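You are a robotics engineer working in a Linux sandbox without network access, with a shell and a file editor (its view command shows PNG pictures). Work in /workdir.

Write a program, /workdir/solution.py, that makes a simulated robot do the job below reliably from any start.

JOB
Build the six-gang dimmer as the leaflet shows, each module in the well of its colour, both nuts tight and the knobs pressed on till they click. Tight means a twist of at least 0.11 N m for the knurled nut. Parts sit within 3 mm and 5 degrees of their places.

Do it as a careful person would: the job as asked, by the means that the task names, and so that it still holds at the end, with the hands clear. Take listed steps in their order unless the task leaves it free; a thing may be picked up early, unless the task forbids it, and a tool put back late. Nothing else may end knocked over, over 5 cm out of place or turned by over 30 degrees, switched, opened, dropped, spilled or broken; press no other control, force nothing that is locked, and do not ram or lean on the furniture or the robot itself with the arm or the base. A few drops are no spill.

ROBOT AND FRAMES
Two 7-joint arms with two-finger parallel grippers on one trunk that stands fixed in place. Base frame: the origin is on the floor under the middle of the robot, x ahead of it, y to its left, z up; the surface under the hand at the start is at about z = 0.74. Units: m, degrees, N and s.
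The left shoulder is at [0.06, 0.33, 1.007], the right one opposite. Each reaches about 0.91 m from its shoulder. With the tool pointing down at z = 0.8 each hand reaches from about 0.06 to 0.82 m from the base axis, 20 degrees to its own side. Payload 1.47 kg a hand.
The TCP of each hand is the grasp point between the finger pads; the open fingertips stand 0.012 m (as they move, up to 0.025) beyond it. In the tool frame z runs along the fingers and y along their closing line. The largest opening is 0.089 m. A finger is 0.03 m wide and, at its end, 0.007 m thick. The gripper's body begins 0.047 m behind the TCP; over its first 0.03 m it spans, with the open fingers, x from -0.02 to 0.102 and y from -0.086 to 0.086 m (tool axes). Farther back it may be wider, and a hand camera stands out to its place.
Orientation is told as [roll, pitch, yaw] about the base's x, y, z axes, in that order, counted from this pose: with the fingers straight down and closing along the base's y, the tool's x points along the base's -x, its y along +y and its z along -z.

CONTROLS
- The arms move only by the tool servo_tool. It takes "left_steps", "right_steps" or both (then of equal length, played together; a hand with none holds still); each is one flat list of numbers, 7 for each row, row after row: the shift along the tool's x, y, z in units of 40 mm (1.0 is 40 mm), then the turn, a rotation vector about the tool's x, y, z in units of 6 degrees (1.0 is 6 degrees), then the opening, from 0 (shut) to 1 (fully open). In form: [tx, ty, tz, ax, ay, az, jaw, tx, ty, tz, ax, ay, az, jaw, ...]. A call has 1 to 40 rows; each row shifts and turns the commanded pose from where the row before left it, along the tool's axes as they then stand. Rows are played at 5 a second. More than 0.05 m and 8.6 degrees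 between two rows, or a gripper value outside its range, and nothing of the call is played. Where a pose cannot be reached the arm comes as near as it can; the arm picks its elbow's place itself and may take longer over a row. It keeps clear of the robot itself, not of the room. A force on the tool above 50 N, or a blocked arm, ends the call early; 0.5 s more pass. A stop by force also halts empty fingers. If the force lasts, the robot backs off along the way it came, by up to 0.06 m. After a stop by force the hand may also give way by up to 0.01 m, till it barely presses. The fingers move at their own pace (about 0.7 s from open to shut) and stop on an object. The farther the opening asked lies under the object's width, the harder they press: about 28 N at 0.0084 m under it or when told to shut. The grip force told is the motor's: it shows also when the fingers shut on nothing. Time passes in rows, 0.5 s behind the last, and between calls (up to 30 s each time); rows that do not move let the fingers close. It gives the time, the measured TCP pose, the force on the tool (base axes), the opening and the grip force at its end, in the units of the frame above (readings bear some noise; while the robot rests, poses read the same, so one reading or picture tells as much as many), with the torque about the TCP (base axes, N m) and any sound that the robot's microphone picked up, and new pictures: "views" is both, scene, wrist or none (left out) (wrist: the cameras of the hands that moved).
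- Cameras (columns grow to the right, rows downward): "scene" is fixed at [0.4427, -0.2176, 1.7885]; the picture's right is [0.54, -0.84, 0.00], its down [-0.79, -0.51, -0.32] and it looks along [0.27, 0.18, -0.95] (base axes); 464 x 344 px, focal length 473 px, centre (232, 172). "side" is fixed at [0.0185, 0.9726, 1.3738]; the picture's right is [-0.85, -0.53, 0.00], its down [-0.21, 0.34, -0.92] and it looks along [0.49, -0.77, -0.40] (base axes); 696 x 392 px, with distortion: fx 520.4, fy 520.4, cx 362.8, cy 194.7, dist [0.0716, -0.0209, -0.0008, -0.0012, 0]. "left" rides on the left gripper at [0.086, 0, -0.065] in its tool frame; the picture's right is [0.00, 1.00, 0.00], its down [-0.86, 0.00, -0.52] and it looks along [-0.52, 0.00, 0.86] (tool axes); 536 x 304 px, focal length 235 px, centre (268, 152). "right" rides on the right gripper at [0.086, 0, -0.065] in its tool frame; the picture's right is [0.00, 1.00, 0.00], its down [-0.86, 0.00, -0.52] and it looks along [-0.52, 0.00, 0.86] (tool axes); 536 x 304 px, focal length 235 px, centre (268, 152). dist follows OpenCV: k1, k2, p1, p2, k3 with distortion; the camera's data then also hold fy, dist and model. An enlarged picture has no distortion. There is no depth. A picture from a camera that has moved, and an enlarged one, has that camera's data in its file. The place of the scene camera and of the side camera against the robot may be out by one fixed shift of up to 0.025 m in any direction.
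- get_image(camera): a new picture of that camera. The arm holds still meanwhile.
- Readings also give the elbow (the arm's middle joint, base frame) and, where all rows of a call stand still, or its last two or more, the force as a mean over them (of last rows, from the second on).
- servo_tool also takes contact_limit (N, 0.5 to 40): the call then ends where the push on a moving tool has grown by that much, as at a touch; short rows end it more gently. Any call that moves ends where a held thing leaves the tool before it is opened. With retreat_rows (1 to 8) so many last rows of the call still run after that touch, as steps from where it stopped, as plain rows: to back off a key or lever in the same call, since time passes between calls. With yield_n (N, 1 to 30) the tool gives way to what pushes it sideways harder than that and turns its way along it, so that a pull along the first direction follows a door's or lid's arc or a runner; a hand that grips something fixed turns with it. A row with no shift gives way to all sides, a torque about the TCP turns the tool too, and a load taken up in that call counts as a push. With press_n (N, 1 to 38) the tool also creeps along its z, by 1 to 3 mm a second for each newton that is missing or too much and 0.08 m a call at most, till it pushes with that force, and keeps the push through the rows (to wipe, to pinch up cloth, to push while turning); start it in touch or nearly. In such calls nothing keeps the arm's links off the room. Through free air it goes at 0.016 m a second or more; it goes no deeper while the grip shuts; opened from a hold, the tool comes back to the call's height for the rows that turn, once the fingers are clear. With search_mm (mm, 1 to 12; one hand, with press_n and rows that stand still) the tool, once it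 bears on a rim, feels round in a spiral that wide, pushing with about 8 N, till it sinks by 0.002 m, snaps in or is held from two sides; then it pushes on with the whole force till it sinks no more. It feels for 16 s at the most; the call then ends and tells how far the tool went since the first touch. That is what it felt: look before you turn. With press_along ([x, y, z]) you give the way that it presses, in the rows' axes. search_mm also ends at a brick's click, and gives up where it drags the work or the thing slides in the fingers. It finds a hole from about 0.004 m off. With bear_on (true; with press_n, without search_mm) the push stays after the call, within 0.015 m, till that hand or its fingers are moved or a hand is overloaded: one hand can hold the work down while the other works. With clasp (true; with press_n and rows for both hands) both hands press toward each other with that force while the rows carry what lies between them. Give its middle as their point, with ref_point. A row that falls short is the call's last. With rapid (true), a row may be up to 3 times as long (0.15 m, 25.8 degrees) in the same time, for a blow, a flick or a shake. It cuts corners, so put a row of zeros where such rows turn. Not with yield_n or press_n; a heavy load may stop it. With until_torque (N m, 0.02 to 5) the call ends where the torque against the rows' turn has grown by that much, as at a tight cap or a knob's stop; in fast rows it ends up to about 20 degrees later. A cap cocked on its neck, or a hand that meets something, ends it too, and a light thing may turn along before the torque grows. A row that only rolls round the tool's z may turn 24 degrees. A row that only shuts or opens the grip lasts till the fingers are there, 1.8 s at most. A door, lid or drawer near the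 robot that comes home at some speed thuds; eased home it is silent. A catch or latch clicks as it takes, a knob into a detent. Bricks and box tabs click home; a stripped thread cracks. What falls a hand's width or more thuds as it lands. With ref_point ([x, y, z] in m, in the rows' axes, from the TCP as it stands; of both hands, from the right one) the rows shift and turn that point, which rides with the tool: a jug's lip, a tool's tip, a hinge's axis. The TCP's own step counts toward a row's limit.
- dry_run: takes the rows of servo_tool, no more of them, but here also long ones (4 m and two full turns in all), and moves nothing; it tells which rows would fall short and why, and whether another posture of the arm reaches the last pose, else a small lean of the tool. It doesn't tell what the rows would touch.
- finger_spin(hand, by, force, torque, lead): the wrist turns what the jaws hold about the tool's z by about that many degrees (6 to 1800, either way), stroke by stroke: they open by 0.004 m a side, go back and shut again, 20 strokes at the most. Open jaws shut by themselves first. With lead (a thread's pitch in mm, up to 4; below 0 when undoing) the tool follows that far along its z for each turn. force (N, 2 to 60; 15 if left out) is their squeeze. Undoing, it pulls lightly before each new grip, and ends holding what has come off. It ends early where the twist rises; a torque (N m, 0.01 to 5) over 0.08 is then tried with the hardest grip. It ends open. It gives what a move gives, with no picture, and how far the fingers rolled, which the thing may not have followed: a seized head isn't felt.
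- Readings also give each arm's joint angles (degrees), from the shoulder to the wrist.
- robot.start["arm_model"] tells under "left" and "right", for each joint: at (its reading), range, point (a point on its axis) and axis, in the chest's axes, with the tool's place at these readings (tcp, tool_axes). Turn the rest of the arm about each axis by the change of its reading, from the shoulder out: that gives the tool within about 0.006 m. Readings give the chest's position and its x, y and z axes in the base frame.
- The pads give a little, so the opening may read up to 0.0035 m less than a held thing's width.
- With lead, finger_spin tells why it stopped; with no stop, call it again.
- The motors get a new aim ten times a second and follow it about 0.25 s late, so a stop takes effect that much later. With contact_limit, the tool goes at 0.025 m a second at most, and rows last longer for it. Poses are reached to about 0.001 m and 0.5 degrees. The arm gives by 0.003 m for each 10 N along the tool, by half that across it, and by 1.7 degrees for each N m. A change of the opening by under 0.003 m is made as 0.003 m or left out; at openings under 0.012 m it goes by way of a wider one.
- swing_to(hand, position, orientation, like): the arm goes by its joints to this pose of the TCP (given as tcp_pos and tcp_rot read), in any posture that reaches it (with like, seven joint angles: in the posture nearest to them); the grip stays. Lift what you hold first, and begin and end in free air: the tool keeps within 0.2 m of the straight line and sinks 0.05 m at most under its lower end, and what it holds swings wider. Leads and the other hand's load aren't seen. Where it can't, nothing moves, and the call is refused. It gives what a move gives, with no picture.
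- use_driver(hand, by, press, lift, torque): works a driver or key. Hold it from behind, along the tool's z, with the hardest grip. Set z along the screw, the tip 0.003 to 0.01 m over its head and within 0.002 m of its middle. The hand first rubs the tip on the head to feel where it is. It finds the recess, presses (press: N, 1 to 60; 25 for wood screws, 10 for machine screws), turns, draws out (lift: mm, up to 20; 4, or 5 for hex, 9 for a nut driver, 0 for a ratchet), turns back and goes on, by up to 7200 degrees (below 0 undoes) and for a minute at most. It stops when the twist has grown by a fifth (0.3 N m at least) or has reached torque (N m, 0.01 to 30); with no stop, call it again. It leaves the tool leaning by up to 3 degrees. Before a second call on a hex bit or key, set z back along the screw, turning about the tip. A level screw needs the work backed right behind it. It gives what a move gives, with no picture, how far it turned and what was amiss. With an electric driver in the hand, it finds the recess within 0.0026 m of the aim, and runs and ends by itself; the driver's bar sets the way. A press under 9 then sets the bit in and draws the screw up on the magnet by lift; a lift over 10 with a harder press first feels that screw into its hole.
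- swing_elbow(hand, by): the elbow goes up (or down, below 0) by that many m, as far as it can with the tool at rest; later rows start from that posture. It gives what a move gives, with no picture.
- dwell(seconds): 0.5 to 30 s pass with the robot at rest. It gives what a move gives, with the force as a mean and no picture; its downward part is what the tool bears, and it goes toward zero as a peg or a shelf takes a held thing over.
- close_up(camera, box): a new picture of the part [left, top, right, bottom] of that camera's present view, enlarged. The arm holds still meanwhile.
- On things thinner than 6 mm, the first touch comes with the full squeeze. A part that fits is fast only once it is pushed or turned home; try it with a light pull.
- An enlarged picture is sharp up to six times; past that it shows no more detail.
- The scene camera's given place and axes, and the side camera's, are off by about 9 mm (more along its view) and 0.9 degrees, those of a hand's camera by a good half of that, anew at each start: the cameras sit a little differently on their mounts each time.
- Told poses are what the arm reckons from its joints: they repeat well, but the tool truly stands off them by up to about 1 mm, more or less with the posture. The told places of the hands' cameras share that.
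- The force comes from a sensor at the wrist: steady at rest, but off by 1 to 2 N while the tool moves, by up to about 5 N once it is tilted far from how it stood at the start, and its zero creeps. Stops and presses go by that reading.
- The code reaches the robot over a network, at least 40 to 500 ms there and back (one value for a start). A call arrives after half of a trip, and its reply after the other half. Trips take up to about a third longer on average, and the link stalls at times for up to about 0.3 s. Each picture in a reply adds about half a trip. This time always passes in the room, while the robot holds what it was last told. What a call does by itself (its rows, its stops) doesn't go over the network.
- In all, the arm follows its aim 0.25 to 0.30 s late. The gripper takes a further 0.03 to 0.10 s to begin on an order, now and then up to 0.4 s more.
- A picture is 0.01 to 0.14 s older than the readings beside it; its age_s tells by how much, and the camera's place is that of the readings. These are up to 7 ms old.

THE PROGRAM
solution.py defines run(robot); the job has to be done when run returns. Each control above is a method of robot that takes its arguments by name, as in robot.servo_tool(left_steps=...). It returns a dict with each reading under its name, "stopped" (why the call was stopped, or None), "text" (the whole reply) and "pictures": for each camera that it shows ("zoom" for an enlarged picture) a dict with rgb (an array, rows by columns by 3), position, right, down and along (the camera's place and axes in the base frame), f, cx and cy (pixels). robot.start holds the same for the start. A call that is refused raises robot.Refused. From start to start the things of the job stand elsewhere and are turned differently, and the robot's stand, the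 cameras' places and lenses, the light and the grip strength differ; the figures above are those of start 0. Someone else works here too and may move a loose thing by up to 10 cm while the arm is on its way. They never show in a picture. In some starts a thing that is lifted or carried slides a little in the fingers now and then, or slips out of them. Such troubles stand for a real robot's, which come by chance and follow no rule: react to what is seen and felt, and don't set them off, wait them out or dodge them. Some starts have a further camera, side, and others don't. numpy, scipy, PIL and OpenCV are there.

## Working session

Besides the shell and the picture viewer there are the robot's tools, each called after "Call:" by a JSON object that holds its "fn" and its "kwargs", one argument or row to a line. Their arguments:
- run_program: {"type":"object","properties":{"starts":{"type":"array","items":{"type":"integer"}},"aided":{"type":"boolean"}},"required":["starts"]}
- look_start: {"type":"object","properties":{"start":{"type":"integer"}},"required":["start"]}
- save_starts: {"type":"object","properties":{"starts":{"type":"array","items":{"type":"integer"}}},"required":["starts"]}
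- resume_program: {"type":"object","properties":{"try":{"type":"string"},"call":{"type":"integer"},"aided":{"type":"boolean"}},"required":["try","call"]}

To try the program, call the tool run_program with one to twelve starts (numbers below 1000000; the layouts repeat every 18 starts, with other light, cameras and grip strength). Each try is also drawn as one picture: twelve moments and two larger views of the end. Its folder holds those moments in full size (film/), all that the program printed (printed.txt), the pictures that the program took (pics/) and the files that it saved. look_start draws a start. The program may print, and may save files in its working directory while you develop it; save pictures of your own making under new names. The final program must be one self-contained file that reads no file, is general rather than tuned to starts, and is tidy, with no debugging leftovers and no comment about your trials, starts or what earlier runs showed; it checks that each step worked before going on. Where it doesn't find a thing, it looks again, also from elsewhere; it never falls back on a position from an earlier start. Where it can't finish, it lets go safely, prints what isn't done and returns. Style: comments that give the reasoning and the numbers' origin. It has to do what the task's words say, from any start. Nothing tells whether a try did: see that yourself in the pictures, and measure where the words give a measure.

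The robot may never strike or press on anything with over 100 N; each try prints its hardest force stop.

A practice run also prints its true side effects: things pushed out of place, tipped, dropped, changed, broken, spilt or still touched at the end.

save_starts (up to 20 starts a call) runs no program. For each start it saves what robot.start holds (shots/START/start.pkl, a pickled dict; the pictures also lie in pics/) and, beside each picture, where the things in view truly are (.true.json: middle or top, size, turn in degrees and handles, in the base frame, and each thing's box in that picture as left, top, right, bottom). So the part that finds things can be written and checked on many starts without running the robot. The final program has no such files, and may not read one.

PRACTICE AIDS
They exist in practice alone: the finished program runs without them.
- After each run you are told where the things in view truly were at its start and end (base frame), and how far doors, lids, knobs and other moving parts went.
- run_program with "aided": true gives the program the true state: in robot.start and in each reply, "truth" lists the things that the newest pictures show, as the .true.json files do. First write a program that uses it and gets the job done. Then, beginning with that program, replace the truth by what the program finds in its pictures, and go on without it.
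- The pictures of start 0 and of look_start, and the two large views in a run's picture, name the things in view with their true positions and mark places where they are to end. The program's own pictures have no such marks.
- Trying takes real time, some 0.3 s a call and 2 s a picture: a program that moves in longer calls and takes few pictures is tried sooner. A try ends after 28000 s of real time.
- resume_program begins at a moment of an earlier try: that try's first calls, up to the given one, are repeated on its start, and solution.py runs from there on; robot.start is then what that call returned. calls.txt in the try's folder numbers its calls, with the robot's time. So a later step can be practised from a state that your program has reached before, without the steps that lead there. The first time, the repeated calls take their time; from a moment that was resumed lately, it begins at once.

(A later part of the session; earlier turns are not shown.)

```bash
cd /workdir; cat src/p1_vision.py
```

```text
from p0_head import *

# ------------------------------------------------------------------------------------ seeing

class View:
    """A hand camera's picture. The arm's corrections for mount and colour are applied each time it is used."""

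    def __init__(self, arm, picture):
        self.arm = arm
        self.raw = cv2.GaussianBlur(np.float32(picture["rgb"]), (0, 0), 0.6)
        axes = np.column_stack([picture[key] for key in ("right", "down", "along")])
        self.told = Pose(picture["position"], Rotation.from_matrix(axes).as_matrix())
        self.focal = picture["f"]
        self.centre = np.array([picture["cx"], picture["cy"]]) - 0.5     # as an array index
        self.tool = arm.measured
        self.fingers = self.tool(finger_corners(arm.width))

    @property
    def white(self):
        return 255 * self.arm.balance.min()

    @property
    def rgb(self):
        return np.float32(np.minimum(self.raw * self.arm.balance, self.white))     # what is burnt out stays white

    def camera(self, mount=None):
        return self.told.moved(self.arm.mount if mount is None else mount)

    def project(self, points, mount=None):
        local = self.camera(mount).inverse()(points)
        return self.centre + self.focal * local[..., :2] / np.maximum(local[..., 2:], 1e-3)

    def scale(self, place):
        """Pixels for each metre at that place."""
        return self.focal / self.camera().inverse()(place)[2]

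    def plan(self, image, grid, height):
        """The image as seen from straight above, for what lies at that height."""
        return sample(image, self.project(grid.points(height)), cv2.BORDER_CONSTANT)

    def unhidden(self):
        """1 where the hand's own fingers are not in the way."""
        mask = np.ones(self.raw.shape[:2], np.float32)
        for finger in self.fingers:
            cv2.fillConvexPoly(mask, cv2.convexHull(np.int32(self.project(finger))), 0)
        return mask

    def contrast(self):
        """Brightness with the table, the darker part of a wide view, at 1, and white at 2 or more."""
        brightness = self.rgb.mean(2)
        table = np.percentile(brightness[self.unhidden() > 0], 30)
        return 1 + (brightness - table) / min(table, max(self.white - table, 30))

    def colour(self, name):
        """The saturation of the pixels of that hue, damped in the dark, where grain has a hue too."""
        hue, saturation, value = cv2.split(cv2.cvtColor(self.rgb, cv2.COLOR_RGB2HSV))
        low, high = HUES[name]
        return saturation * value / (value + 15) * ((hue - low) % 360 < high - low)


def finger_corners(width):
    """Corners round each finger and round its linkage, in the tool's frame."""
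    profiles = (((-0.002, 0.002), (0.011, 0.002), (-0.002, -0.045), (0.017, -0.045)),
                ((0, -0.03), (0.018, -0.03), (-0.002, -0.07), (0.031, -0.07)))
    return np.array([[(x, side * (width / 2 + y), fingertip(width) + z) for x in (-0.017, 0.017) for y, z in profile]
                     for side in (-1, 1) for profile in profiles])


def sample(image, pixels, border=cv2.BORDER_REPLICATE):
    pixels = np.float32(pixels)
    return cv2.remap(np.float32(image), pixels[..., 0], pixels[..., 1], cv2.INTER_LINEAR, borderMode=border)


def rectangle(size_x, size_y, centre):
    return np.array([(1, 1, 0), (1, -1, 0), (-1, -1, 0), (-1, 1, 0)]) * (size_x / 2, size_y / 2, 0) + centre


def circle(diameter, centre):
    return np.array([heading(angle) for angle in range(0, 360, 10)]) * diameter / 2 + centre


def rings(*profile):
    return np.vstack([circle(diameter, (0, 0, z)) for diameter, z in profile])


def colourful(rgb):
    return (rgb.max(2) - rgb.min(2)) / 100


def pale(rgb):
    """High on white and gold; on red, green and blue two of the three channels are low."""
    return np.median(rgb, 2) / 100


def bright(rgb):
    return rgb.mean(2) / 100


def golden(rgb):
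    """High on brass, dark or lit, and on its burnt-out highlights."""
    green, blue = rgb[..., 1], rgb[..., 2]
    return np.clip(np.maximum((green - blue) / (green + 15) / 0.3, (green - 200) / 40), 0, 1)


# A shape is the image in which its edges show, and convex pieces, each with the way that image
# changes across the piece's outline: 1 falls outward, -1 rises, 0 either.
MODULE_DOTS = [(x, y, 0.03) for x in (-0.007, 0, 0.007) for y in (-0.0142, 0.0142)]
NUT_PROFILE = ((0.0177, 0), (0.0189, 0.0112), (0.012, 0.0135))
SHAPES = {
    "box": (colourful, [(rectangle(0.0177, 0.0277, well), 1) for well in WELLS]),
    "module": (pale, [(rectangle(0.0181, 0.0181, (0, 0, 0.03)), 1)] + [(circle(0.0046, dot), 1) for dot in MODULE_DOTS]),
    "knob": (bright, [(circle(0.0216, (0, 0, 0.016)), 0), (circle(0.0238, (0, 0, 0.0146)), 0)]),
    "nut": (golden, [(np.vstack([circle(diameter, (0, 0, z)) for diameter, z in NUT_PROFILE]), 1)]),
    "plate": (bright, [(rectangle(PLATE_SIZE, PLATE_SIZE, (0, 0, 0)), 1)] + [(circle(0.0118, hole), -1) for hole in WELLS]),
}
# The share of its outline that a shape has to match. A module that is off by one of its dots still matches 0.6.
GOOD_FIT = {"box": 0.75, "module": 0.72, "knob": 0.5, "nut": 0.5, "plate": 0.5}
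# A part's body, the height of its middle, and the radius of a ball of about its size.
BODIES = {
    "module": (np.vstack([rectangle(0.027, 0.038, (0, 0, z)) for z in (0, 0.03)]), 0.015, 0.021),
    "knob": (rings((0.0232, 0), (0.024, 0.0146), (0.0216, 0.016)), 0.008, 0.0118),
    "nut": (rings(*NUT_PROFILE), 0.0068, 0.0095),
}
# The points of a part that can be its lowest.
HULLS = {kind: body for kind, (body, _, _) in BODIES.items()}
HULLS.update(module=np.vstack([HULLS["module"], UP * 0.045]), plate=rectangle(PLATE_SIZE, PLATE_SIZE, UP * -0.006))


def trace(piece, pixels, count):
    """So many points evenly along the outline of a convex piece, and their normals in the picture."""
    hull = cv2.convexHull(np.float32(pixels), returnPoints=False)[:, 0]
    following = np.roll(hull, -1)
    sides = pixels[following] - pixels[hull]
    lengths = np.hypot(*sides.T)
    ends = np.cumsum(lengths)
    along = (np.arange(count) + 0.5) * ends[-1] / count
    side = np.searchsorted(ends, along)
    share = ((ends[side] - along) / lengths[side])[:, None]
    return piece[hull[side]] * share + piece[following[side]] * (1 - share), sides[side, ::-1] * (1, -1) / lengths[side, None]


def outline(view, pieces, pose):
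    """Points 1.5 mm apart on the pieces' outlines as the view sees them, their normals in the picture and signs."""
    traces = []
    for piece, sign in pieces:
        pixels = view.project(pose(piece))
        length = cv2.arcLength(cv2.convexHull(np.float32(pixels)), True) / view.scale(pose.place)
        count = int(np.clip(length / 0.0015, 10, 120))
        traces.append((*trace(piece, pixels, count), np.full(count, sign)))
    return [np.concatenate(each) for each in zip(*traces)]


def edge_strength(image, pixels, normals, signs):
    """The image's step across the outline at pixels[point, trial], counted the way its sign asks."""
    across, along = 0.75 * normals[:, None], normals[:, None, ::-1] * (1, -1)
    fall = sum(sample(image, pixels + k * along - across) - sample(image, pixels + k * along + across) for k in (-1, 0, 1)) / 3
    return np.where(signs[:, None] == 0, abs(fall), fall * signs[:, None])


def fit(kind, view, start, spread, reach=0.003):
    """Lay a shape's outlines on the edges in the view, from at most `reach` off.

    `spread` is how far each of the six pose values may be expected to lie from `start`, in its axes;
    0 holds one fixed. Gives the pose, and the share of the outline that has an edge within 0.3 mm or 0.6 pixels.
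    """
    feature, pieces = SHAPES[kind]
    image, spread, scale = feature(view.rgb), np.array(spread, float), view.scale(start.place)
    # First slide the whole outline about: single points would each run to the nearest edge, right or wrong.
    points, normals, signs = outline(view, pieces, start)
    shifts = np.mgrid[-1:1:41j, -1:1:41j].reshape(2, -1).T * reach * scale
    strength = edge_strength(image, view.project(start(points))[:, None] + shifts, normals, signs)
    shift = shifts[np.argmax(np.sqrt(np.maximum(strength, 0)).sum(0))]
    values = np.zeros(6)
    for leeway in (0.004, 0.004, 0.002) * (reach > 0.01) + (0.001, 0.0007, 0.0005, 0.0004):
        pose = start.moved(values * spread)
        points, normals, signs = outline(view, pieces, pose)
        pixels = view.project(pose(points)) + shift
        steps = np.linspace(-1, 1, 25) * max(leeway * scale, 1.5)
        strength = edge_strength(image, pixels[:, None] + steps[:, None] * normals[:, None], normals, signs)
        best, peak = strength.argmax(1), strength.max(1)
        top = np.maximum(strength - 0.7 * peak[:, None], 0) + 1e-9
        found = pixels + (top @ steps / top.sum(1))[:, None] * normals
        inside = ((pixels > 2) & (pixels < np.array(image.shape[::-1]) - 3)).all(1)
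        inside &= sample(view.unhidden(), pixels[None])[0] > 0.5
        sharp = inside & (peak > 0.05) & (0 < best) & (best < len(steps) - 1)

        def misses(trial):
            return ((view.project(start.moved(trial * spread)(points)) - found) * normals).sum(1)[sharp] / scale

        def residuals(trial):
            # Cauchy's loss: an edge that is hidden or mistaken has little say.
            miss = misses(trial) / (leeway / 2)
            return np.append(np.sign(miss) * np.sqrt(np.log1p(miss ** 2)), trial)

        if shift.any():
            values = least_squares(lambda trial: np.append(misses(trial) / leeway, trial), values, method="lm").x
        values, shift = least_squares(residuals, values, method="lm", max_nfev=100).x, np.zeros(2)
    return start.moved(values * spread), np.sum(abs(misses(values)) < max(0.0003, 0.6 / scale)) / max(inside.sum(), 0.4 * len(inside))


def white_balance(views):
    """The gains that make the table grey; it fills most of the area right before the robot."""
    points = Grid((0.4, -0.35), (0.8, 0.35), 0.01).points(TABLE)
    colours = np.vstack([sample(view.raw, view.project(points))[sample(view.unhidden(), view.project(points), cv2.BORDER_CONSTANT) > 0.99]
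                         for view in views])
    shares = np.median(colours / (colours.mean(1, keepdims=True) + 1), 0)
    return shares.mean() / shares


def solve_mount(sightings, box):
    """The camera's mount error and the box's pose that best explain (view, box pose as seen) pairs.

    Also gives the root mean square of what stays unexplained.
    """
    corners = np.vstack([piece for piece, _ in SHAPES["box"][1]])
    seen = [view.project(pose(corners)) for view, pose in sightings]
    # The mount is out by some 5 mm and 0.3 degrees about each axis; the box stands level at a known height.
    spread = np.array([0.01] * 3 + [0.005] * 3 + [0.02, 0.02, 0.0005, 0, 0, 0.1])

    def residuals(values):
        mount, change = np.split(values * spread, 2)
        misses = [(view.project(box.nudged(change)(corners), mount) - pixels) / view.scale(box.place)
                  for (view, _), pixels in zip(sightings, seen)]
        return np.append(np.ravel(misses) / 0.001, values)

    solution = least_squares(residuals, np.zeros(12), method="lm")
    mount, change = np.split(solution.x * spread, 2)
    return mount, box.nudged(change), 0.001 * np.sqrt(np.mean(solution.fun[:-12] ** 2))


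def find_lattice(feature, height):
    """Score and pose of the best six marks at the wells' spacing; the weakest of the six counts."""
    best = (-np.inf, None)
    for yaw in range(0, 180, 4):
        score = np.min([BENCH.shifted(feature, mark) for mark in WELLS @ turn(yaw).T], 0)
        index = np.unravel_index(np.argmax(score), score.shape)
        if score[index] > best[0]:
            best = (score[index], Pose(BENCH.place(index, height), turn(yaw)))
    return best


def detect_box(view):
    """The box, by the six colour patches in its dark wells."""
    plan = view.plan(sum(view.colour(name) for name in COLOURS), BENCH, FLOOR)
    return find_lattice((BENCH.blur(plan, 0.006) - BENCH.blur(plan, 0.014)) * ~sheets(view), FLOOR)


def detect_plate(views, height=REST_HEIGHT):
    """The plate, by six dark holes that are bright nearly all round. Several views agree only at the right height."""
    holes = 0
    for view in views:
        plan = BENCH.blur(view.plan(bright(view.rgb), BENCH, height), 0.002)
        rim = np.sort([BENCH.shifted(plan, heading(angle) * 0.013) for angle in range(0, 360, 30)], 0)[2]
        holes = holes + BENCH.morph(np.maximum(rim - plan, 0), cv2.MORPH_DILATE, 0.004)
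    return find_lattice(holes, height)


def sheets(view):
    """Where the view shows something large and bright (leaflet, plate, floor) in place of the table."""
    mask = BENCH.morph(view.plan(view.contrast(), BENCH, TABLE) > 1.45, cv2.MORPH_CLOSE, 0.006)
    solid = BENCH.morph(mask, cv2.MORPH_OPEN, 0.016)
    return BENCH.morph(ndimage.binary_fill_holes(BENCH.morph(solid, cv2.MORPH_CLOSE, 0.03)), cv2.MORPH_OPEN, 0.05) > 0


def match_module(view, colour, near):
    """Score and pose of a module's top: a coloured face with a pale square and six gold dots."""
    grid = Grid(near - 0.044, near + 0.044, 0.001)
    plan = view.plan(view.colour(colour), grid, near[2] + 0.03)
    cells = Grid((-0.024, -0.024), (0.024, 0.024), 0.001).xy
    best = (-np.inf, None)
    for yaw in range(0, 180, 4):
        x, y = np.moveaxis(abs(cells @ turn(yaw)[:2, :2]), -1, 0)
        marks = (np.maximum(x, y) < 0.009) | (np.hypot(np.minimum(x, abs(x - 0.007)), y - 0.014) < 0.0022)
        face = (x < 0.0135) & (y < 0.019) & ~marks
        score = cv2.matchTemplate(plan, np.float32(face / face.sum() - marks / marks.sum()), cv2.TM_CCORR)
        index = np.unravel_index(np.argmax(score), score.shape)
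        if score[index] > best[0]:
            best = (score[index], Pose(grid.place(np.add(index, 24), near[2]), turn(yaw)))
    return best


class Part:
    """A loose module (with its colour), nut or knob."""

    def __init__(self, kind, pose, colour=None, sure=False):
        self.kind, self.pose, self.colour = kind, pose, colour
        self.sure = sure          # from straight above one cannot tell, say, a knob that stands on its head
        self.slant = 0.0          # how obliquely it was seen
        self.stuck = False        # it has fallen where no grip reaches it

    @property
    def place(self):
        return self.pose.place

    @property
    def middle(self):
        return self.pose(UP * BODIES[self.kind][1])

    @property
    def stands(self):
        """Upright, and on the table."""
        return bool(self.pose.tilt < 1 and abs(self.place[2] - TABLE) < 0.001)


def detect_parts(view):
    """The modules, nuts and knobs that stand in this view."""
    found = []
    for colour in COLOURS:
        mask = BENCH.morph(view.plan(view.colour(colour), BENCH, TABLE + 0.025) > 0.3, cv2.MORPH_CLOSE, 0.016)
        for middle in BENCH.blobs(mask, 5e-4, 4e-3):
            score, pose = match_module(view, colour, middle)
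            if score > 0.1:
                found.append(Part("module", pose, colour))
    gold = BENCH.morph(view.plan(view.colour("gold"), BENCH, TABLE + 0.008) > 0.15, cv2.MORPH_CLOSE, 0.012)
    round_parts = [Part("nut", Pose(middle)) for middle in BENCH.blobs(BENCH.morph(gold, cv2.MORPH_OPEN, 0.008), 1e-4, 8e-4)]
    # A knob's top is brighter than what lies round it, on all but two of twelve sides.
    plan = BENCH.blur(view.plan(view.contrast(), BENCH, TABLE + 0.016), 0.0015)
    steps = [BENCH.shifted(plan, heading(a) * 0.008) - BENCH.shifted(plan, heading(a) * 0.016) for a in range(0, 360, 30)]
    score = BENCH.blur(np.sort(steps, 0)[2], 0.002)
    peaks = (score > 0.25) & (score >= BENCH.morph(score, cv2.MORPH_DILATE, 0.03))
    round_parts += [Part("knob", Pose(BENCH.place(index))) for index in np.argwhere(peaks)]
    for part in round_parts:    # a module's top has gold and bright marks, and a nut is bright too
        pixel = view.project(part.place + UP * 0.01)
        if all(np.linalg.norm(view.project(other.place + UP * height) - pixel) > size * view.scale(part.place)
               for other in found for height, size in [(0.03, 0.026) if other.kind == "module" else (0.01, 0.016)]):
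            found.append(part)
    camera = view.camera().place
    for part in found:
        part.slant = apart(part.place, camera) / (camera[2] - TABLE)
    whole = BENCH.morph(view.plan(view.unhidden(), BENCH, TABLE + 0.015) > 0.99, cv2.MORPH_ERODE, 0.026) * ~sheets(view)
    return [part for part in found if BENCH.read(whole, part.place)]


def detect_marks(views):
    """For each cell, how much it stands out from the table round it, in most of the views that show it."""
    layers = []
    for view in views:
        plan = view.plan(np.log(view.rgb + 10), BENCH, TABLE + 0.01)
        detail = abs(BENCH.blur(plan, 0.0015) - BENCH.blur(plan, 0.006)).max(2)
        whole = BENCH.morph(view.plan(view.unhidden(), BENCH, TABLE + 0.01) > 0.99, cv2.MORPH_ERODE, 0.044)
        layers.append(np.ma.array(BENCH.blur(detail, 0.005), mask=whole == 0))
    return np.ma.median(np.ma.stack(layers), 0).filled(0)


def shared(views, feature):
    """The cells of the table's plane that have the feature in every view that shows them."""
    common, seen = np.ones(BENCH.shape, bool), np.zeros(BENCH.shape, bool)
    for view in views:
        visible = view.plan(view.unhidden(), BENCH, TABLE) > 0.99
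        common &= ~visible | (view.plan(feature(view), BENCH, TABLE) > 0.5)
        seen |= visible
    return common & seen


def detect_table(views):
    """For each cell, how far it lies inside the table: the hull of the largest plain grey area."""
    bare = shared(views, lambda view: (abs(view.contrast() - 1) < 0.45) & (colourful(view.rgb) < 0.2))
    labels, _ = ndimage.label(BENCH.morph(bare, cv2.MORPH_OPEN, 0.02))
    cells = np.argwhere(labels == np.argmax(np.bincount(labels.ravel())[1:]) + 1)
    inside = cv2.fillConvexPoly(np.zeros(BENCH.shape, np.uint8), cv2.convexHull(np.int32(cells[:, ::-1])), 1)
    return ndimage.distance_transform_edt(np.pad(inside, 1))[1:-1, 1:-1] * BENCH.cell


def detect_leaflet(views, plate):
    """Pose (x pointing back from the middle of its foot) and width of the leaning leaflet, or None.

    Each view throws the leaflet onto another part of the table; its footprint is what they all share.
    """
    covered = shared(views, lambda view: view.contrast() > 1.3)
    beside_plate = np.linalg.norm(BENCH.xy - plate.place[:2], axis=2) > 0.125
    labels, count = ndimage.label(BENCH.morph(covered & beside_plate, cv2.MORPH_OPEN, 0.006))
    best = None
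    for label in range(1, count + 1):
        cells = BENCH.xy[labels == label]
        cells = cells[cells[:, 0] < cells[:, 0].min() + 0.08]     # farther back it merges with the wall
        back = min(np.arange(-15, 15, 0.5), key=lambda yaw: np.mean(cells @ heading(yaw)[:2]) - np.min(cells @ heading(yaw)[:2]))
        local = cells @ turn(back)[:2, :2]
        low, high = local.min(0), local.max(0)
        width = high[1] - low[1]
        # The floor beside the table is bright as well, but it comes up to the robot.
        if width > 0.25 and low[0] > 0.5 and (best is None or width > best[1]):
            best = (Pose(turn(back) @ (low[0], (low[1] + high[1]) / 2, TABLE), turn(back)), width)
    return best
```

```bash
cd /workdir; cat src/p2_arm.py
```

```text
from p1z_fallen import *

# ------------------------------------------------------------------------------------ moving

class Link:
    """The robot's controls, with the newest readings and the sounds heard so far."""

    def __init__(self, robot):
        self.robot, self.readings, self.sounds = robot, robot.start, []

    def call(self, control, **arguments):
        try:
            reply = getattr(self.robot, control)(**arguments)
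        except self.robot.Refused as refusal:
            raise Setback(f"{control} was refused: {refusal}") from refusal
        if "time_s" in reply:
            self.readings = reply
        if reply.get("heard"):
            self.sounds.append(str(reply["heard"]))
        return reply


class Arm:
    """One arm with its gripper and camera."""

    TOOL_AT_ZERO = np.diag([-1.0, 1.0, -1.0])    # the tool's axes at roll, pitch and yaw 0

    def __init__(self, link, name):
        self.link, self.name, self.side = link, name, 1 if name == "left" else -1
        start = link.readings
        self.shoulder = np.add(start["chest position"], start["arm_model"][name]["point"][0])
        self.shift = np.zeros(3)      # added to the told TCP, so that it agrees with the camera's told place
        # Rows start from the commanded pose, which is not told; `aim` keeps track of it.
        self.aim, self.moves_since_doubt = self.measured, 0
        self.opening, self.parked = min(self.width, FULL_OPENING), False
        self.held = self.load = None  # the held part's pose in the tool's frame, and its kind
        self.mount = np.zeros(6)      # the camera's true pose against its told one
        self.balance = np.ones(3)     # the gains that take the colour cast out of its pictures
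        self.box = None               # the box as this arm measures it, so that its own errors cancel
        self.lens = View(self, start["pictures"][name])
        self.camera = self.measured.inverse() @ self.lens.told

    def reading(self, key):
        return self.link.readings[f"{self.name}_{key}"]

    @property
    def measured(self):
        rotation = Rotation.from_euler("xyz", self.reading("tcp_rot"), degrees=True).as_matrix()
        return Pose(self.reading("tcp_pos") + self.shift, rotation @ self.TOOL_AT_ZERO)

    @property
    def width(self):
        return self.reading("grip_width")

    @property
    def holding(self):
        """The fingers are told to go well under a part's width, and get there once it has slipped out."""
        return self.held is not None and self.width > self.opening + 0.003

    @property
    def folded(self):
        """Leaning far or working near can turn the upper arm or forearm over, toward its stop."""
        return max(abs(angle) for angle in self.reading("joint angles")[2:5:2]) > 110

    def match_readings(self, views):
        """The told TCP and the camera's told place are up to 1 mm at odds; views from all round show how."""
        terms = np.vstack([np.hstack([view.tool.axes, np.eye(3)]) for view in views])
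        gaps = np.concatenate([view.told.place - view.tool.place for view in views])
        self.camera.place, shift = np.split(np.linalg.lstsq(terms, gaps, rcond=None)[0], 2)
        self.shift, self.aim = self.shift + shift, Pose(self.aim.place + shift, self.aim.axes)

    def outward(self, place):
        return bearing(place - self.shoulder)

    def facing(self, pose, roll=0.0):
        """The way the camera side faces, as the angle nearest to `roll` degrees off the arm's own line."""
        near = self.outward(pose.place) + roll
        return near + wrap(bearing(pose.axes[:, 1]) + 90 - near)

    def stretch(self, pose):
        """From the shoulder to the wrist, which lies 0.247 behind the TCP and 0.076 off the tool's axis."""
        x, y, z = pose.inverse()(self.shoulder)
        return math.hypot(z + 0.247, math.hypot(x, y) - 0.076)

    def effort(self, pose):
        """How awkward it is to come down to the pose: about 0 to 3, infinite where the arm cannot.

        The straight arm is 0.649 long and the folded one 0.2; past 130 degrees of roll the last joint nears its stop.
        """
        least, most = sorted((self.stretch(pose), self.stretch(pose.raised(0.06))))
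        roll = abs(self.facing(pose) - self.outward(pose.place))
        if least < 0.22 or most > 0.64 or roll > 130:
            return math.inf
        return roll / 100 + max(0, most - 0.62) / 0.012 + max(0, 0.28 - least) / 0.03

    def within_reach(self, pose, limit=0.63):
        """The pose, drawn in toward the shoulder or pushed out from it as far as needed."""
        for _ in range(10):
            stretch = self.stretch(pose)
            pose = Pose(pose.place + (np.clip(stretch, 0.22, limit) - stretch) * heading(self.outward(pose.place)), pose.axes)
        return pose

    def lowest(self, tool):
        """The height of the lowest point of the fingers and of what they hold, with the tool at that pose."""
        points = rectangle(0.03, self.width + 0.014, (0, 0, fingertip(self.width)))
        return tool(np.vstack([points, self.held(HULLS[self.load])]) if self.held else points)[:, 2].min()

    def path(self, start, end, step=0.045, turn_step=8.0):
        """Poses one row apart. The hand turns the way that keeps the last joint off its stops."""
        first, last = self.facing(start), self.facing(end)
        attitude = turn(-first) @ start.axes
        tipping = rotation_vector(attitude.T @ turn(-last) @ end.axes)
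        angle = math.hypot(last - first, math.degrees(np.linalg.norm(tipping)))
        count = max(1, math.ceil(max(np.linalg.norm(end.place - start.place) / step, angle / turn_step)))
        return [Pose(start.place + share * (end.place - start.place),
                     turn(first + share * (last - first)) @ attitude @ Rotation.from_rotvec(share * tipping).as_matrix())
                for share in np.arange(count + 1) / count]

    def play(self, poses, **options):
        """Send the rows from pose to pose; gives why they were stopped, or None."""
        rows = []
        for before, after in zip(poses, poses[1:]):
            step = before.inverse() @ after
            rows.append([*step.place / 0.04, *np.degrees(rotation_vector(step.axes)) / 6, self.opening / FULL_OPENING])
        for first in range(0, len(rows), 40):
            steps = {f"{self.name}_steps": np.ravel(rows[first:first + 40]).tolist()}
            stopped = self.link.call("servo_tool", **steps, **options)["stopped"]
            if self.held and not self.holding:
                self.doubt_aim()
                raise Setback("the part slipped out of the fingers")
            if stopped:
                return stopped
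        return None

    def doubt_aim(self):
        self.aim, self.moves_since_doubt = self.measured, 0

    def route(self, corners, step):
        """Poses one row apart through all the corners, bent inward where a straight line leaves the reach."""
        rough = [pose for start, end in zip(corners, corners[1:]) for pose in self.path(start, end, 0.9 * step)[1:]]
        rough = [corners[0]] + [self.within_reach(pose, 0.641) for pose in rough[:-1]] + [corners[-1]]
        return [corners[0]] + [pose for start, end in zip(rough, rough[1:]) for pose in self.path(start, end, step, 8.4)[1:]]

    def move(self, target, step=0.045, via=()):
        """Go to the target through free air; three still rows let the arm's ringing of 1 mm die down."""
        for attempt in range(3):
            stopped = self.play(self.route([self.aim, *(() if attempt else via), target], step) + [target] * 3)
            if stopped:
                self.doubt_aim()
                raise Setback(stopped)
            error = target.change_to(self.measured)
            if np.linalg.norm(error[:3]) < 0.004 and np.linalg.norm(error[3:]) < 0.025:
                # The tool scatters round its aim by half a millimetre, so only the mean error is believed.
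                self.moves_since_doubt += 1
                self.aim = target.nudged(error * max(0.15, 1 / (1 + self.moves_since_doubt)))
                return
            self.doubt_aim()
        raise OutOfReach(f"the {self.name} hand does not get to {np.round(target.place, 3)}")

    def settle(self, target):
        """Trim the pose in free air till it reads true sideways: each small move scatters anew."""
        for _ in range(4):
            error = target.change_to(self.measured)
            if np.linalg.norm(error[:2]) < 0.0004 and abs(error[2]) < 0.001 and np.linalg.norm(error[3:]) < 0.004:
                return
            self.play([self.aim] + [self.aim.nudged(-0.6 * error)] * 4)
            self.aim = target

    def touch(self, target, limit=4.0, step=0.002):
        """Go slowly toward the target until something is felt; tells whether it was."""
        start = self.aim
        stopped = self.play(self.path(start, target, step), contact_limit=limit)
        way = target.place - start.place
        share = (self.measured.place - start.place) @ way / (way @ way) if stopped else 1
        self.aim = Pose(start.place + share * way, target.axes)
        return bool(stopped)

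    def press(self, force, rows=1, **options):
        """Push straight down with that force; tells whether a search ended by itself."""
        stopped = self.play([self.aim] * (rows + 1), press_n=force, press_along=(-UP @ self.aim.axes).tolist(), **options)
        self.doubt_aim()
        if not stopped:     # the push stays: the commanded pose lies 0.65 mm deeper for each newton
            self.aim = self.aim.raised(-0.00065 * force)
        return bool(stopped)

    def land(self, target, step=0.0015):
        """Down till something bears the hand; gives how far over the target that is."""
        while self.touch(target, step=step):
            first_touch = self.measured.place[2]
            self.press(5, rows=3)     # it may have been only a brush against a chamfer
            if self.measured.place[2] > first_touch - 0.001 or self.aim.place[2] < target.place[2] + 0.001:
                break
        return self.measured.place[2] - target.place[2]

    def set_jaws(self, opening):
        self.opening = min(max(opening, 0), FULL_OPENING)
        self.play([self.aim] * 3)

    def spin(self, by, torque):
        """Screw on what lies between the jaws (M5: 0.8 mm a turn); gives the angle rolled and whether it got tight."""
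        facing, last_joint = self.facing(self.aim), self.reading("joint angles")[6]
        reply = self.link.call("finger_spin", hand=self.name, by=by, force=15, torque=torque, lead=0.8)
        self.opening = min(self.width, FULL_OPENING)
        self.doubt_aim()
        # The last stroke can end anywhere; roll the open hand back the way it came.
        roll = self.side * (self.reading("joint angles")[6] - last_joint)
        back = -roll - wrap(self.facing(self.aim) - facing - roll)
        shares = np.linspace(0, 1, math.ceil(abs(back) / 20) + 1)
        poses = [Pose(self.aim.place, turn(share * back) @ self.aim.axes) for share in shares]
        self.play(poses)
        self.aim = poses[-1]
        if "nothing" in (reply["stopped"] or ""):
            raise Setback("there is no nut between the fingers")
        return reply["fingers rolled"], "twist" in (reply["stopped"] or "")

    def swing(self, target):
        """Go by the joints, into the plain posture: elbow up and wrist not folded over."""
        outward = self.outward(target.place)
        like = [-self.side * outward, 0, 0, 95, 0, 60, self.side * (self.facing(target) - outward)]
        angles = Rotation.from_matrix(target.axes @ self.TOOL_AT_ZERO).as_euler("xyz", degrees=True)
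        self.link.call("swing_to", hand=self.name, position=(target.place - self.shift).tolist(),
                       orientation=angles.tolist(), like=like)
        self.aim, self.moves_since_doubt = target, 5

    def view(self, place=None, radius=None):
        """A picture: all that the camera sees, or enlarged to `radius` round a place."""
        if place is None:
            picture = self.link.call("get_image", camera=self.name)["pictures"][self.name]
        else:
            self.lens.told = self.measured @ self.camera
            size = np.array(self.lens.raw.shape[1::-1])
            half = size * np.clip(radius * self.lens.scale(place) / size[1], 1 / 12, 1 / 2)    # sharp up to six times
            middle = np.clip(self.lens.project(place), half, size - half)
            box = [round(float(value)) for value in (*(middle - half), *(middle + half))]
            picture = self.link.call("close_up", camera=self.name, box=box)["pictures"]["zoom"]
        return View(self, picture)
```

```bash
cd /workdir; cat src/p3_plan.py
```

```text
from p2_arm import *

# ---------------------------------------------------------------------------------- planning

HAND_BODY = np.vstack([
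    block((-0.02, 0.102), (-0.086, 0.086), (-0.077, -0.047), 0.016),     # as the robot's data give it
    block((-0.06, 0.105), (-0.06, 0.06), (-0.16, -0.072), 0.02),         # motor and camera
    block((-0.135, 0.045), (-0.06, 0.06), (-0.31, -0.19), 0.03),         # the wrist's last joints
])


class Jaws:
    """The hand, open by `room` more than a part's width. `points` fill it and its fingers' way, in the tool's frame."""

    def __init__(self, width, room=0.012):
        self.width, self.opening, self.tip = width, width + room, fingertip(width)
        finger = np.vstack([block((-0.015, 0.015), (width / 2, self.opening / 2 + thickness), (self.tip - far, self.tip - near), spacing)
                            for thickness, near, far, spacing in ((0.007, 0, 0.008, 0.005), (0.012, 0.008, 0.038, 0.008),
                                                                  (0.036, 0.038, 0.075, 0.012))])
        self.points = np.vstack([finger, finger * (1, -1, 1), HAND_BODY])


class Grip(Jaws):
    """A way to hold a standing part of that width, with the fingers' lowest corner `height` over its foot.

    `tool` is the tool's pose in a frame at the foot whose x is the way the hand faces. `facings`
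    count from the part's own x. `inserts` tells whether the part can be fitted with this grip.
    """

    def __init__(self, width, height, lean=0, shift=0.0, facings=range(0, 360, 15), inserts=False, cost=0):
        super().__init__(width)
        self.lean, self.facings, self.inserts = lean, facings, inserts
        self.cost = cost + lean / 20 + abs(shift) / 0.007
        axes = tool_axes(0, lean)
        # The more the finger leans, the nearer to its corner the part has to be for the pad to cover it.
        place = -axes @ (shift - 0.015 * min(1, lean / 45), 0, self.tip)
        place[2] = height - (axes @ (-0.015, 0, self.tip))[2]
        self.tool = Pose(place, axes)

    def at(self, place, facing):
        return Pose(place, turn(facing)) @ self.tool


def grips(width, height, inserting_lean, **options):
    """Upright first; each 10 degrees of lean add some 40 mm of reach, and a shift gets past a neighbour."""
    ways = [(0, 0.0), (0, 0.007), (0, -0.007), (10, 0.0), (20, 0.0), (35, 0.0), (45, 0.0), (55, 0.0)]
    return [Grip(width, height, lean, shift, inserts=lean <= inserting_lean, **options) for lean, shift in ways]


# In the box there is room for the fingers only at a module's ends, and above the wells' 9 mm walls.
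# Its sides, or at the very edge of the reach its shaft, will do to fetch it nearer.
# A nut is spun about the tool's axis, so it is fitted upright.
GRIPS = {
    "module": grips(0.038, 0.016, 20, facings=(0, 180)) + grips(0.027, 0.016, -1, facings=(90, 270))
    + [Grip(0.006, 0.037, lean, cost=2) for lean in (20, 45, 55)],
    "knob": grips(0.024, 0.004, 20),
    "nut": grips(0.018, 0.003, 0),
}
# The plate is wider than the hand opens: a corner of each finger goes 5 mm into its two middle holes.
PLATE_GRIP = Grip(0.051, -0.005, 45, facings=(0, 180))
PLATE_GRIP.points = HAND_BODY

# Holds on a part that lies anyhow: the width, the closing directions and the middle of the hold in the
# part's frame, and how deep between the fingers that middle may lie.
ROUND, AXIAL = [heading(angle) for angle in range(0, 360, 15)], [UP, -UP]
HOLDS = {
    "module": [(0.038, ROUND[6::12], 0.015, (8, 3, -3, -8)), (0.027, ROUND[::12], 0.015, (8, 3, -3, -8)), (0.045, AXIAL, 0.0225, (8, 5))],
    "knob": [(0.024, ROUND, 0.008, (6, 4, 2)), (0.016, AXIAL, 0.008, (6, 3, -2))],
    "nut": [(0.018, ROUND, 0.0068, (5, 3, 1.5)), (0.0135, AXIAL, 0.0068, (5, 2, -1, -3))],
}
LEANS = (-30, -15, 0, 15, 30, 45, 55)      # past these the camera or the wrist comes near the table
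SHIFTS = (0, -0.008, 0.008, -0.013, 0.013)      # of the fingers along their width; a pad reaches 15 mm to either side


class Slot:
    """A part's place in the dimmer: where its foot comes to rest in the box's frame as it is set on."""

    def __init__(self, kind, foot, colour=None):
        self.kind, self.foot, self.colour = kind, foot, colour
        self.filled = self.done = False       # the part is set on; it is seated, tight or clicked
        self.attempts = 0                     # at making it fast since it was set on

    def takes(self, part):
        return (self.kind, self.colour) == (part.kind, part.colour)

    def seat(self, arm, facing):
        return arm.box @ Pose(self.foot, turn(facing))


class Plan:
    """Which arm takes a part and how. It goes into a slot, facing `landing` from the box's x, or else is set down."""

    def __init__(self, cost, arm, part, grip, tool, held, lean, slot=None, landing=None):
        self.cost, self.arm, self.part, self.grip, self.tool = cost, arm, part, grip, tool
        self.held = held          # the part's pose in the tool's frame
        self.lean = lean          # the tool's, as it lets go
        self.slot, self.landing = slot, landing


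def landings(arm, grip, slots):
    """(effort, slot, facing) of the ways to the slots; the fingers have room only between the two rows."""
    ways = [(arm.effort(slot.seat(arm, facing) @ grip.tool), slot, facing) for slot in slots for facing in (0, 180)]
    return [way for way in ways if grip.inserts and way[0] < math.inf]


def fetching_plans(arm, part, slots):
    """The ways to take a standing part."""
    for grip in GRIPS[part.kind]:
        # A part that this grip cannot fit is first set down at a better place, which takes as long again.
        ways = landings(arm, grip, [slot for slot in slots if slot.takes(part)])
        cost, slot, landing = min(ways, key=lambda way: way[0], default=(4, None, None))
        for facing in np.add(grip.facings, part.pose.yaw):
            tool = grip.at(part.place, facing)
            # Half a turn, or any turn of a round part, changes nothing; so one that is to be fitted counts as facing ahead.
            held = grip.tool.inverse() if slot else tool.inverse() @ part.pose
            yield Plan(cost + grip.cost, arm, part, grip, tool, held, grip.lean, slot, landing)


def righting_plans(arm, part):
    """The ways to take a fallen part and to set it down nearer to upright.

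    Going from one end of its lean to the other, the hand turns it by 85 degrees. Let go within 40
    degrees of upright it falls onto its foot, and up to 120 onto its side; so one that stands on
    its head takes two such turns.
    """
    def outcome(jaws, held, lean):
        tool = Pose(np.zeros(3), tool_axes(0, lean))
        drop = (tool @ held)(HULLS[part.kind])[:, 2].min() - tool(rectangle(0.03, 0, UP * jaws.tip))[:, 2].min()
        cost = np.interp((tool @ held).tilt, (15, 32, 50, 110, 125, 180), (0, 2, 9, 10, 18, 20))
        return cost + max(0, drop - 0.002) / 0.002 + abs(lean) / 100, lean

    for width, directions, height, depths in HOLDS[part.kind]:
        wide, narrow = Jaws(width), Jaws(width, 0.006)
        for closing, lean in itertools.product(directions @ part.pose.axes.T, LEANS):
            if abs(closing[2]) > 0.6:
                continue
            level = tool_axes(bearing(closing) + 90, lean)
            axes = Rotation.align_vectors(closing, level[:, 1])[0].as_matrix() @ level
            for shift, depth in itertools.product(SHIFTS, depths):
                tool = Pose(part.pose(UP * height) - axes @ (shift, 0, wide.tip - depth / 1000), axes)
                if tool(wide.points)[:, 2].min() > TABLE + 0.0015:
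                    held = tool.inverse() @ part.pose
                    cost, last_lean = min(outcome(wide, held, each) for each in LEANS)
                    cost += 4 * abs(closing[2]) + abs(lean) / 100 + abs(shift / 0.009) ** 4 + (depths[0] - depth) / 6
                    yield Plan(cost, arm, part, wide, tool, held, last_lean)
                    yield Plan(cost + 1.5, arm, part, narrow, tool, held, last_lean)


def plate_plans(arm, plate):
    """The ways to take the plate, however it lies, and to lay it on the box."""
    for facing, landing in itertools.product(PLATE_GRIP.facings, repeat=2):
        tool = plate @ PLATE_GRIP.at(np.zeros(3), facing)
        if tool(HAND_BODY)[:, 2].min() > TABLE + 0.005:
            effort = arm.effort(arm.box @ PLATE_GRIP.at(UP * 0.05, landing))
            yield Plan(effort, arm, None, PLATE_GRIP, tool, PLATE_GRIP.tool.inverse(), PLATE_GRIP.lean, landing=landing)


class Bench:
    """What is known to be on the table."""

    def __init__(self):
        self.fixtures, self.parts, self.slots, self.leaflet, self.table = {}, [], [], None, None
        self.failed = []          # the tool's poses at grips that came to nothing
        self.plate_on_rest = True

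    def place_plate(self, pose):
        """Until it is first lifted, the plate shows where its rest is."""
        self.fixtures.update(plate=pose, rest=pose if self.plate_on_rest else self.fixtures["rest"])

    def missing(self):
        """(kind, colour) of the parts that are neither fitted nor known to lie somewhere."""
        wanted = Counter((slot.kind, slot.colour) for slot in self.slots if not slot.filled)
        return list(wanted - Counter((part.kind, part.colour) for part in self.parts if part.sure))

    def standing(self):
        return [part for part in self.parts if part.sure and part.stands]

    @contextlib.contextmanager
    def trying(self, plan):
        """The plan counts as failed unless the block gets through."""
        self.failed.append(plan.tool)
        yield
        self.failed.pop()

    def things(self, parts):
        """(kind, pose) of the fixtures, of what is fitted, and of those loose parts."""
        fitted = [(slot.kind, self.fixtures["box"] @ Pose(slot.foot)) for slot in self.slots if slot.filled]
        return [*self.fixtures.items(), *fitted, *((part.kind, part.pose) for part in parts)]

    def leaflet_distances(self, points):
        """The leaflet leans back by 30 degrees and is 0.27 high; its place is known to about 12 mm."""
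        if self.leaflet is None:
            return np.ones(len(points))
        pose, width = self.leaflet
        x, y, z = pose.inverse()(points).T
        return np.max([z * 0.5 - x * 0.866, abs(y) - width / 2, z - 0.27], 0) - 0.012

    def clearance(self, points, without=None):
        things = self.things(part for part in self.parts if part is not without)
        things += [("shade", self.fixtures["plate"]), ("wells", self.fixtures["box"])]
        low = points[points[:, 2] < CARRY_HEIGHT + 0.03]
        return distances(low, things).min(initial=self.leaflet_distances(points).min())

    def plate_edge(self, place):
        """The outward direction of the plate's edge that is nearest to the place, and how far beyond that edge it lies."""
        plate = self.fixtures["plate"]
        beyond, angle = max(((place - plate.place) @ heading(plate.yaw + angle), angle) for angle in range(0, 360, 90))
        return heading(plate.yaw + angle), beyond - PLATE_SIZE / 2

    def overhang(self, part):
        """The way out from under the plate, and how far the part reaches in there (below 0 if it does not)."""
        way, beyond = self.plate_edge(part.middle)
        if part.middle[2] > self.fixtures["plate"].place[2] - 0.008:
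            return way, -math.inf
        return way, ((part.middle - part.pose(HULLS[part.kind])) @ way).max() - beyond

    def note(self, view):
        """Take in the parts that a wide view shows on the open table."""
        for seen in detect_parts(view):
            spot = seen.place[None] + UP * 0.008
            if seen.slant > 1 or BENCH.read(self.table, seen.place) < 0.008 \
                    or distances(spot, self.things([])) < 0.007 or self.leaflet_distances(spot) < -0.01:
                continue
            known = min(self.parts, key=lambda part: apart(part.place, seen.place), default=None)
            if known is None or apart(known.place, seen.place) > (0.026 if known.kind == "module" else 0.018):
                self.parts.append(seen)
            elif (known.kind, known.colour) == (seen.kind, seen.colour):
                if seen.slant < max(known.slant, 0.6) and known.stands:
                    known.pose, known.slant = seen.pose, seen.slant
            elif known.kind == "knob" and not known.sure:      # half hidden, a module's or nut's bright top passes for one
                self.parts[self.parts.index(known)] = seen

    def recount(self, views):
        """List the parts anew, the likelier ones last. Only those stay sure that stand where they stood."""
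        before, self.parts = [part for part in self.parts if part.sure], []
        for view in views:
            self.note(view)
        for part in before:
            twins = [seen for seen in self.parts if (seen.kind, seen.colour) == (part.kind, part.colour) and apart(seen.place, part.place) < 0.008]
            part.sure = bool(twins) and part.stands
            self.parts = [part] + [seen for seen in self.parts if seen not in twins]
        # A part that lies on its side passes for nothing, but it still stands out from the table.
        marks = detect_marks(views)
        peaks = np.argwhere((marks > 0.04) & (marks >= BENCH.morph(marks, cv2.MORPH_DILATE, 0.04)) & (self.table > 0.02))
        places = np.reshape([BENCH.place(index) for index in sorted(peaks, key=lambda index: -marks[tuple(index)])], (-1, 3))
        gaps = np.minimum(distances(places, self.things(self.parts) + [("shade", self.fixtures["plate"])]), self.leaflet_distances(places) + 0.01)
        self.parts[:0] = [Part("knob", Pose(place)) for place in places[gaps > 0.012][3::-1]]

    def best(self, plans, margin=0.002):
        """The cheapest of the plans that is within reach and keeps that margin from all else, or None."""
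        plans, best = list(plans), None
        for plan in plans:
            plan.cost += plan.arm.effort(plan.tool) + 0.5 * plan.arm.parked
            for tool in self.failed:      # rather another part, or else another grip
                change = tool.change_to(plan.tool)
                plan.cost += (np.linalg.norm(change[:3]) < 0.04) * (2 + 4 * (np.linalg.norm(change[3:]) < 0.2))
        for plan in sorted(plans, key=lambda plan: plan.cost):
            if plan.cost >= (best.cost if best else math.inf):
                break
            clearance = self.clearance(plan.tool(plan.grip.points), plan.part)
            plan.cost += np.interp(clearance, (-0.002, 0.0015, 0.007), (14, 3, 0))
            if clearance > margin and (best is None or plan.cost < best.cost):
                best = plan
        return best

    def free_spot(self, plan, taker):
        """The tool's pose for setting the held part down, nearest to where it was, for `taker` to take it upright."""
        arm, origin = plan.arm, plan.part.place
        rolls = [arm.facing(plan.tool) - arm.outward(plan.tool.place)] * plan.part.stands + [0, 45, -45, 90, -90]
        spots = sorted(block((0.4, 0.74), (-0.5, 0.5), (TABLE, TABLE), 0.02), key=lambda spot: apart(spot, origin))
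        for room, spot in itertools.product((0.06, 0.04), spots):
            if 0.4 < apart(spot, taker.shoulder) < 0.64 and self.clearance(spot[None]) > room \
                    and apart(spot, arm.box.place) > 0.1 + room and BENCH.read(self.table, spot) > 0.1:
                for roll in rolls:
                    axes = tool_axes(arm.outward(spot) + roll, plan.lean)
                    tool = Pose(spot - axes @ arm.held(UP * BODIES[arm.load][1]), axes)
                    tool = tool.raised(TABLE - arm.lowest(tool))
                    if arm.effort(tool) < math.inf and arm.stretch(tool) > 0.3 and self.clearance(tool(plan.grip.points)) > 0.008:
                        return tool
        raise Setback("there is no free spot on the table")
```

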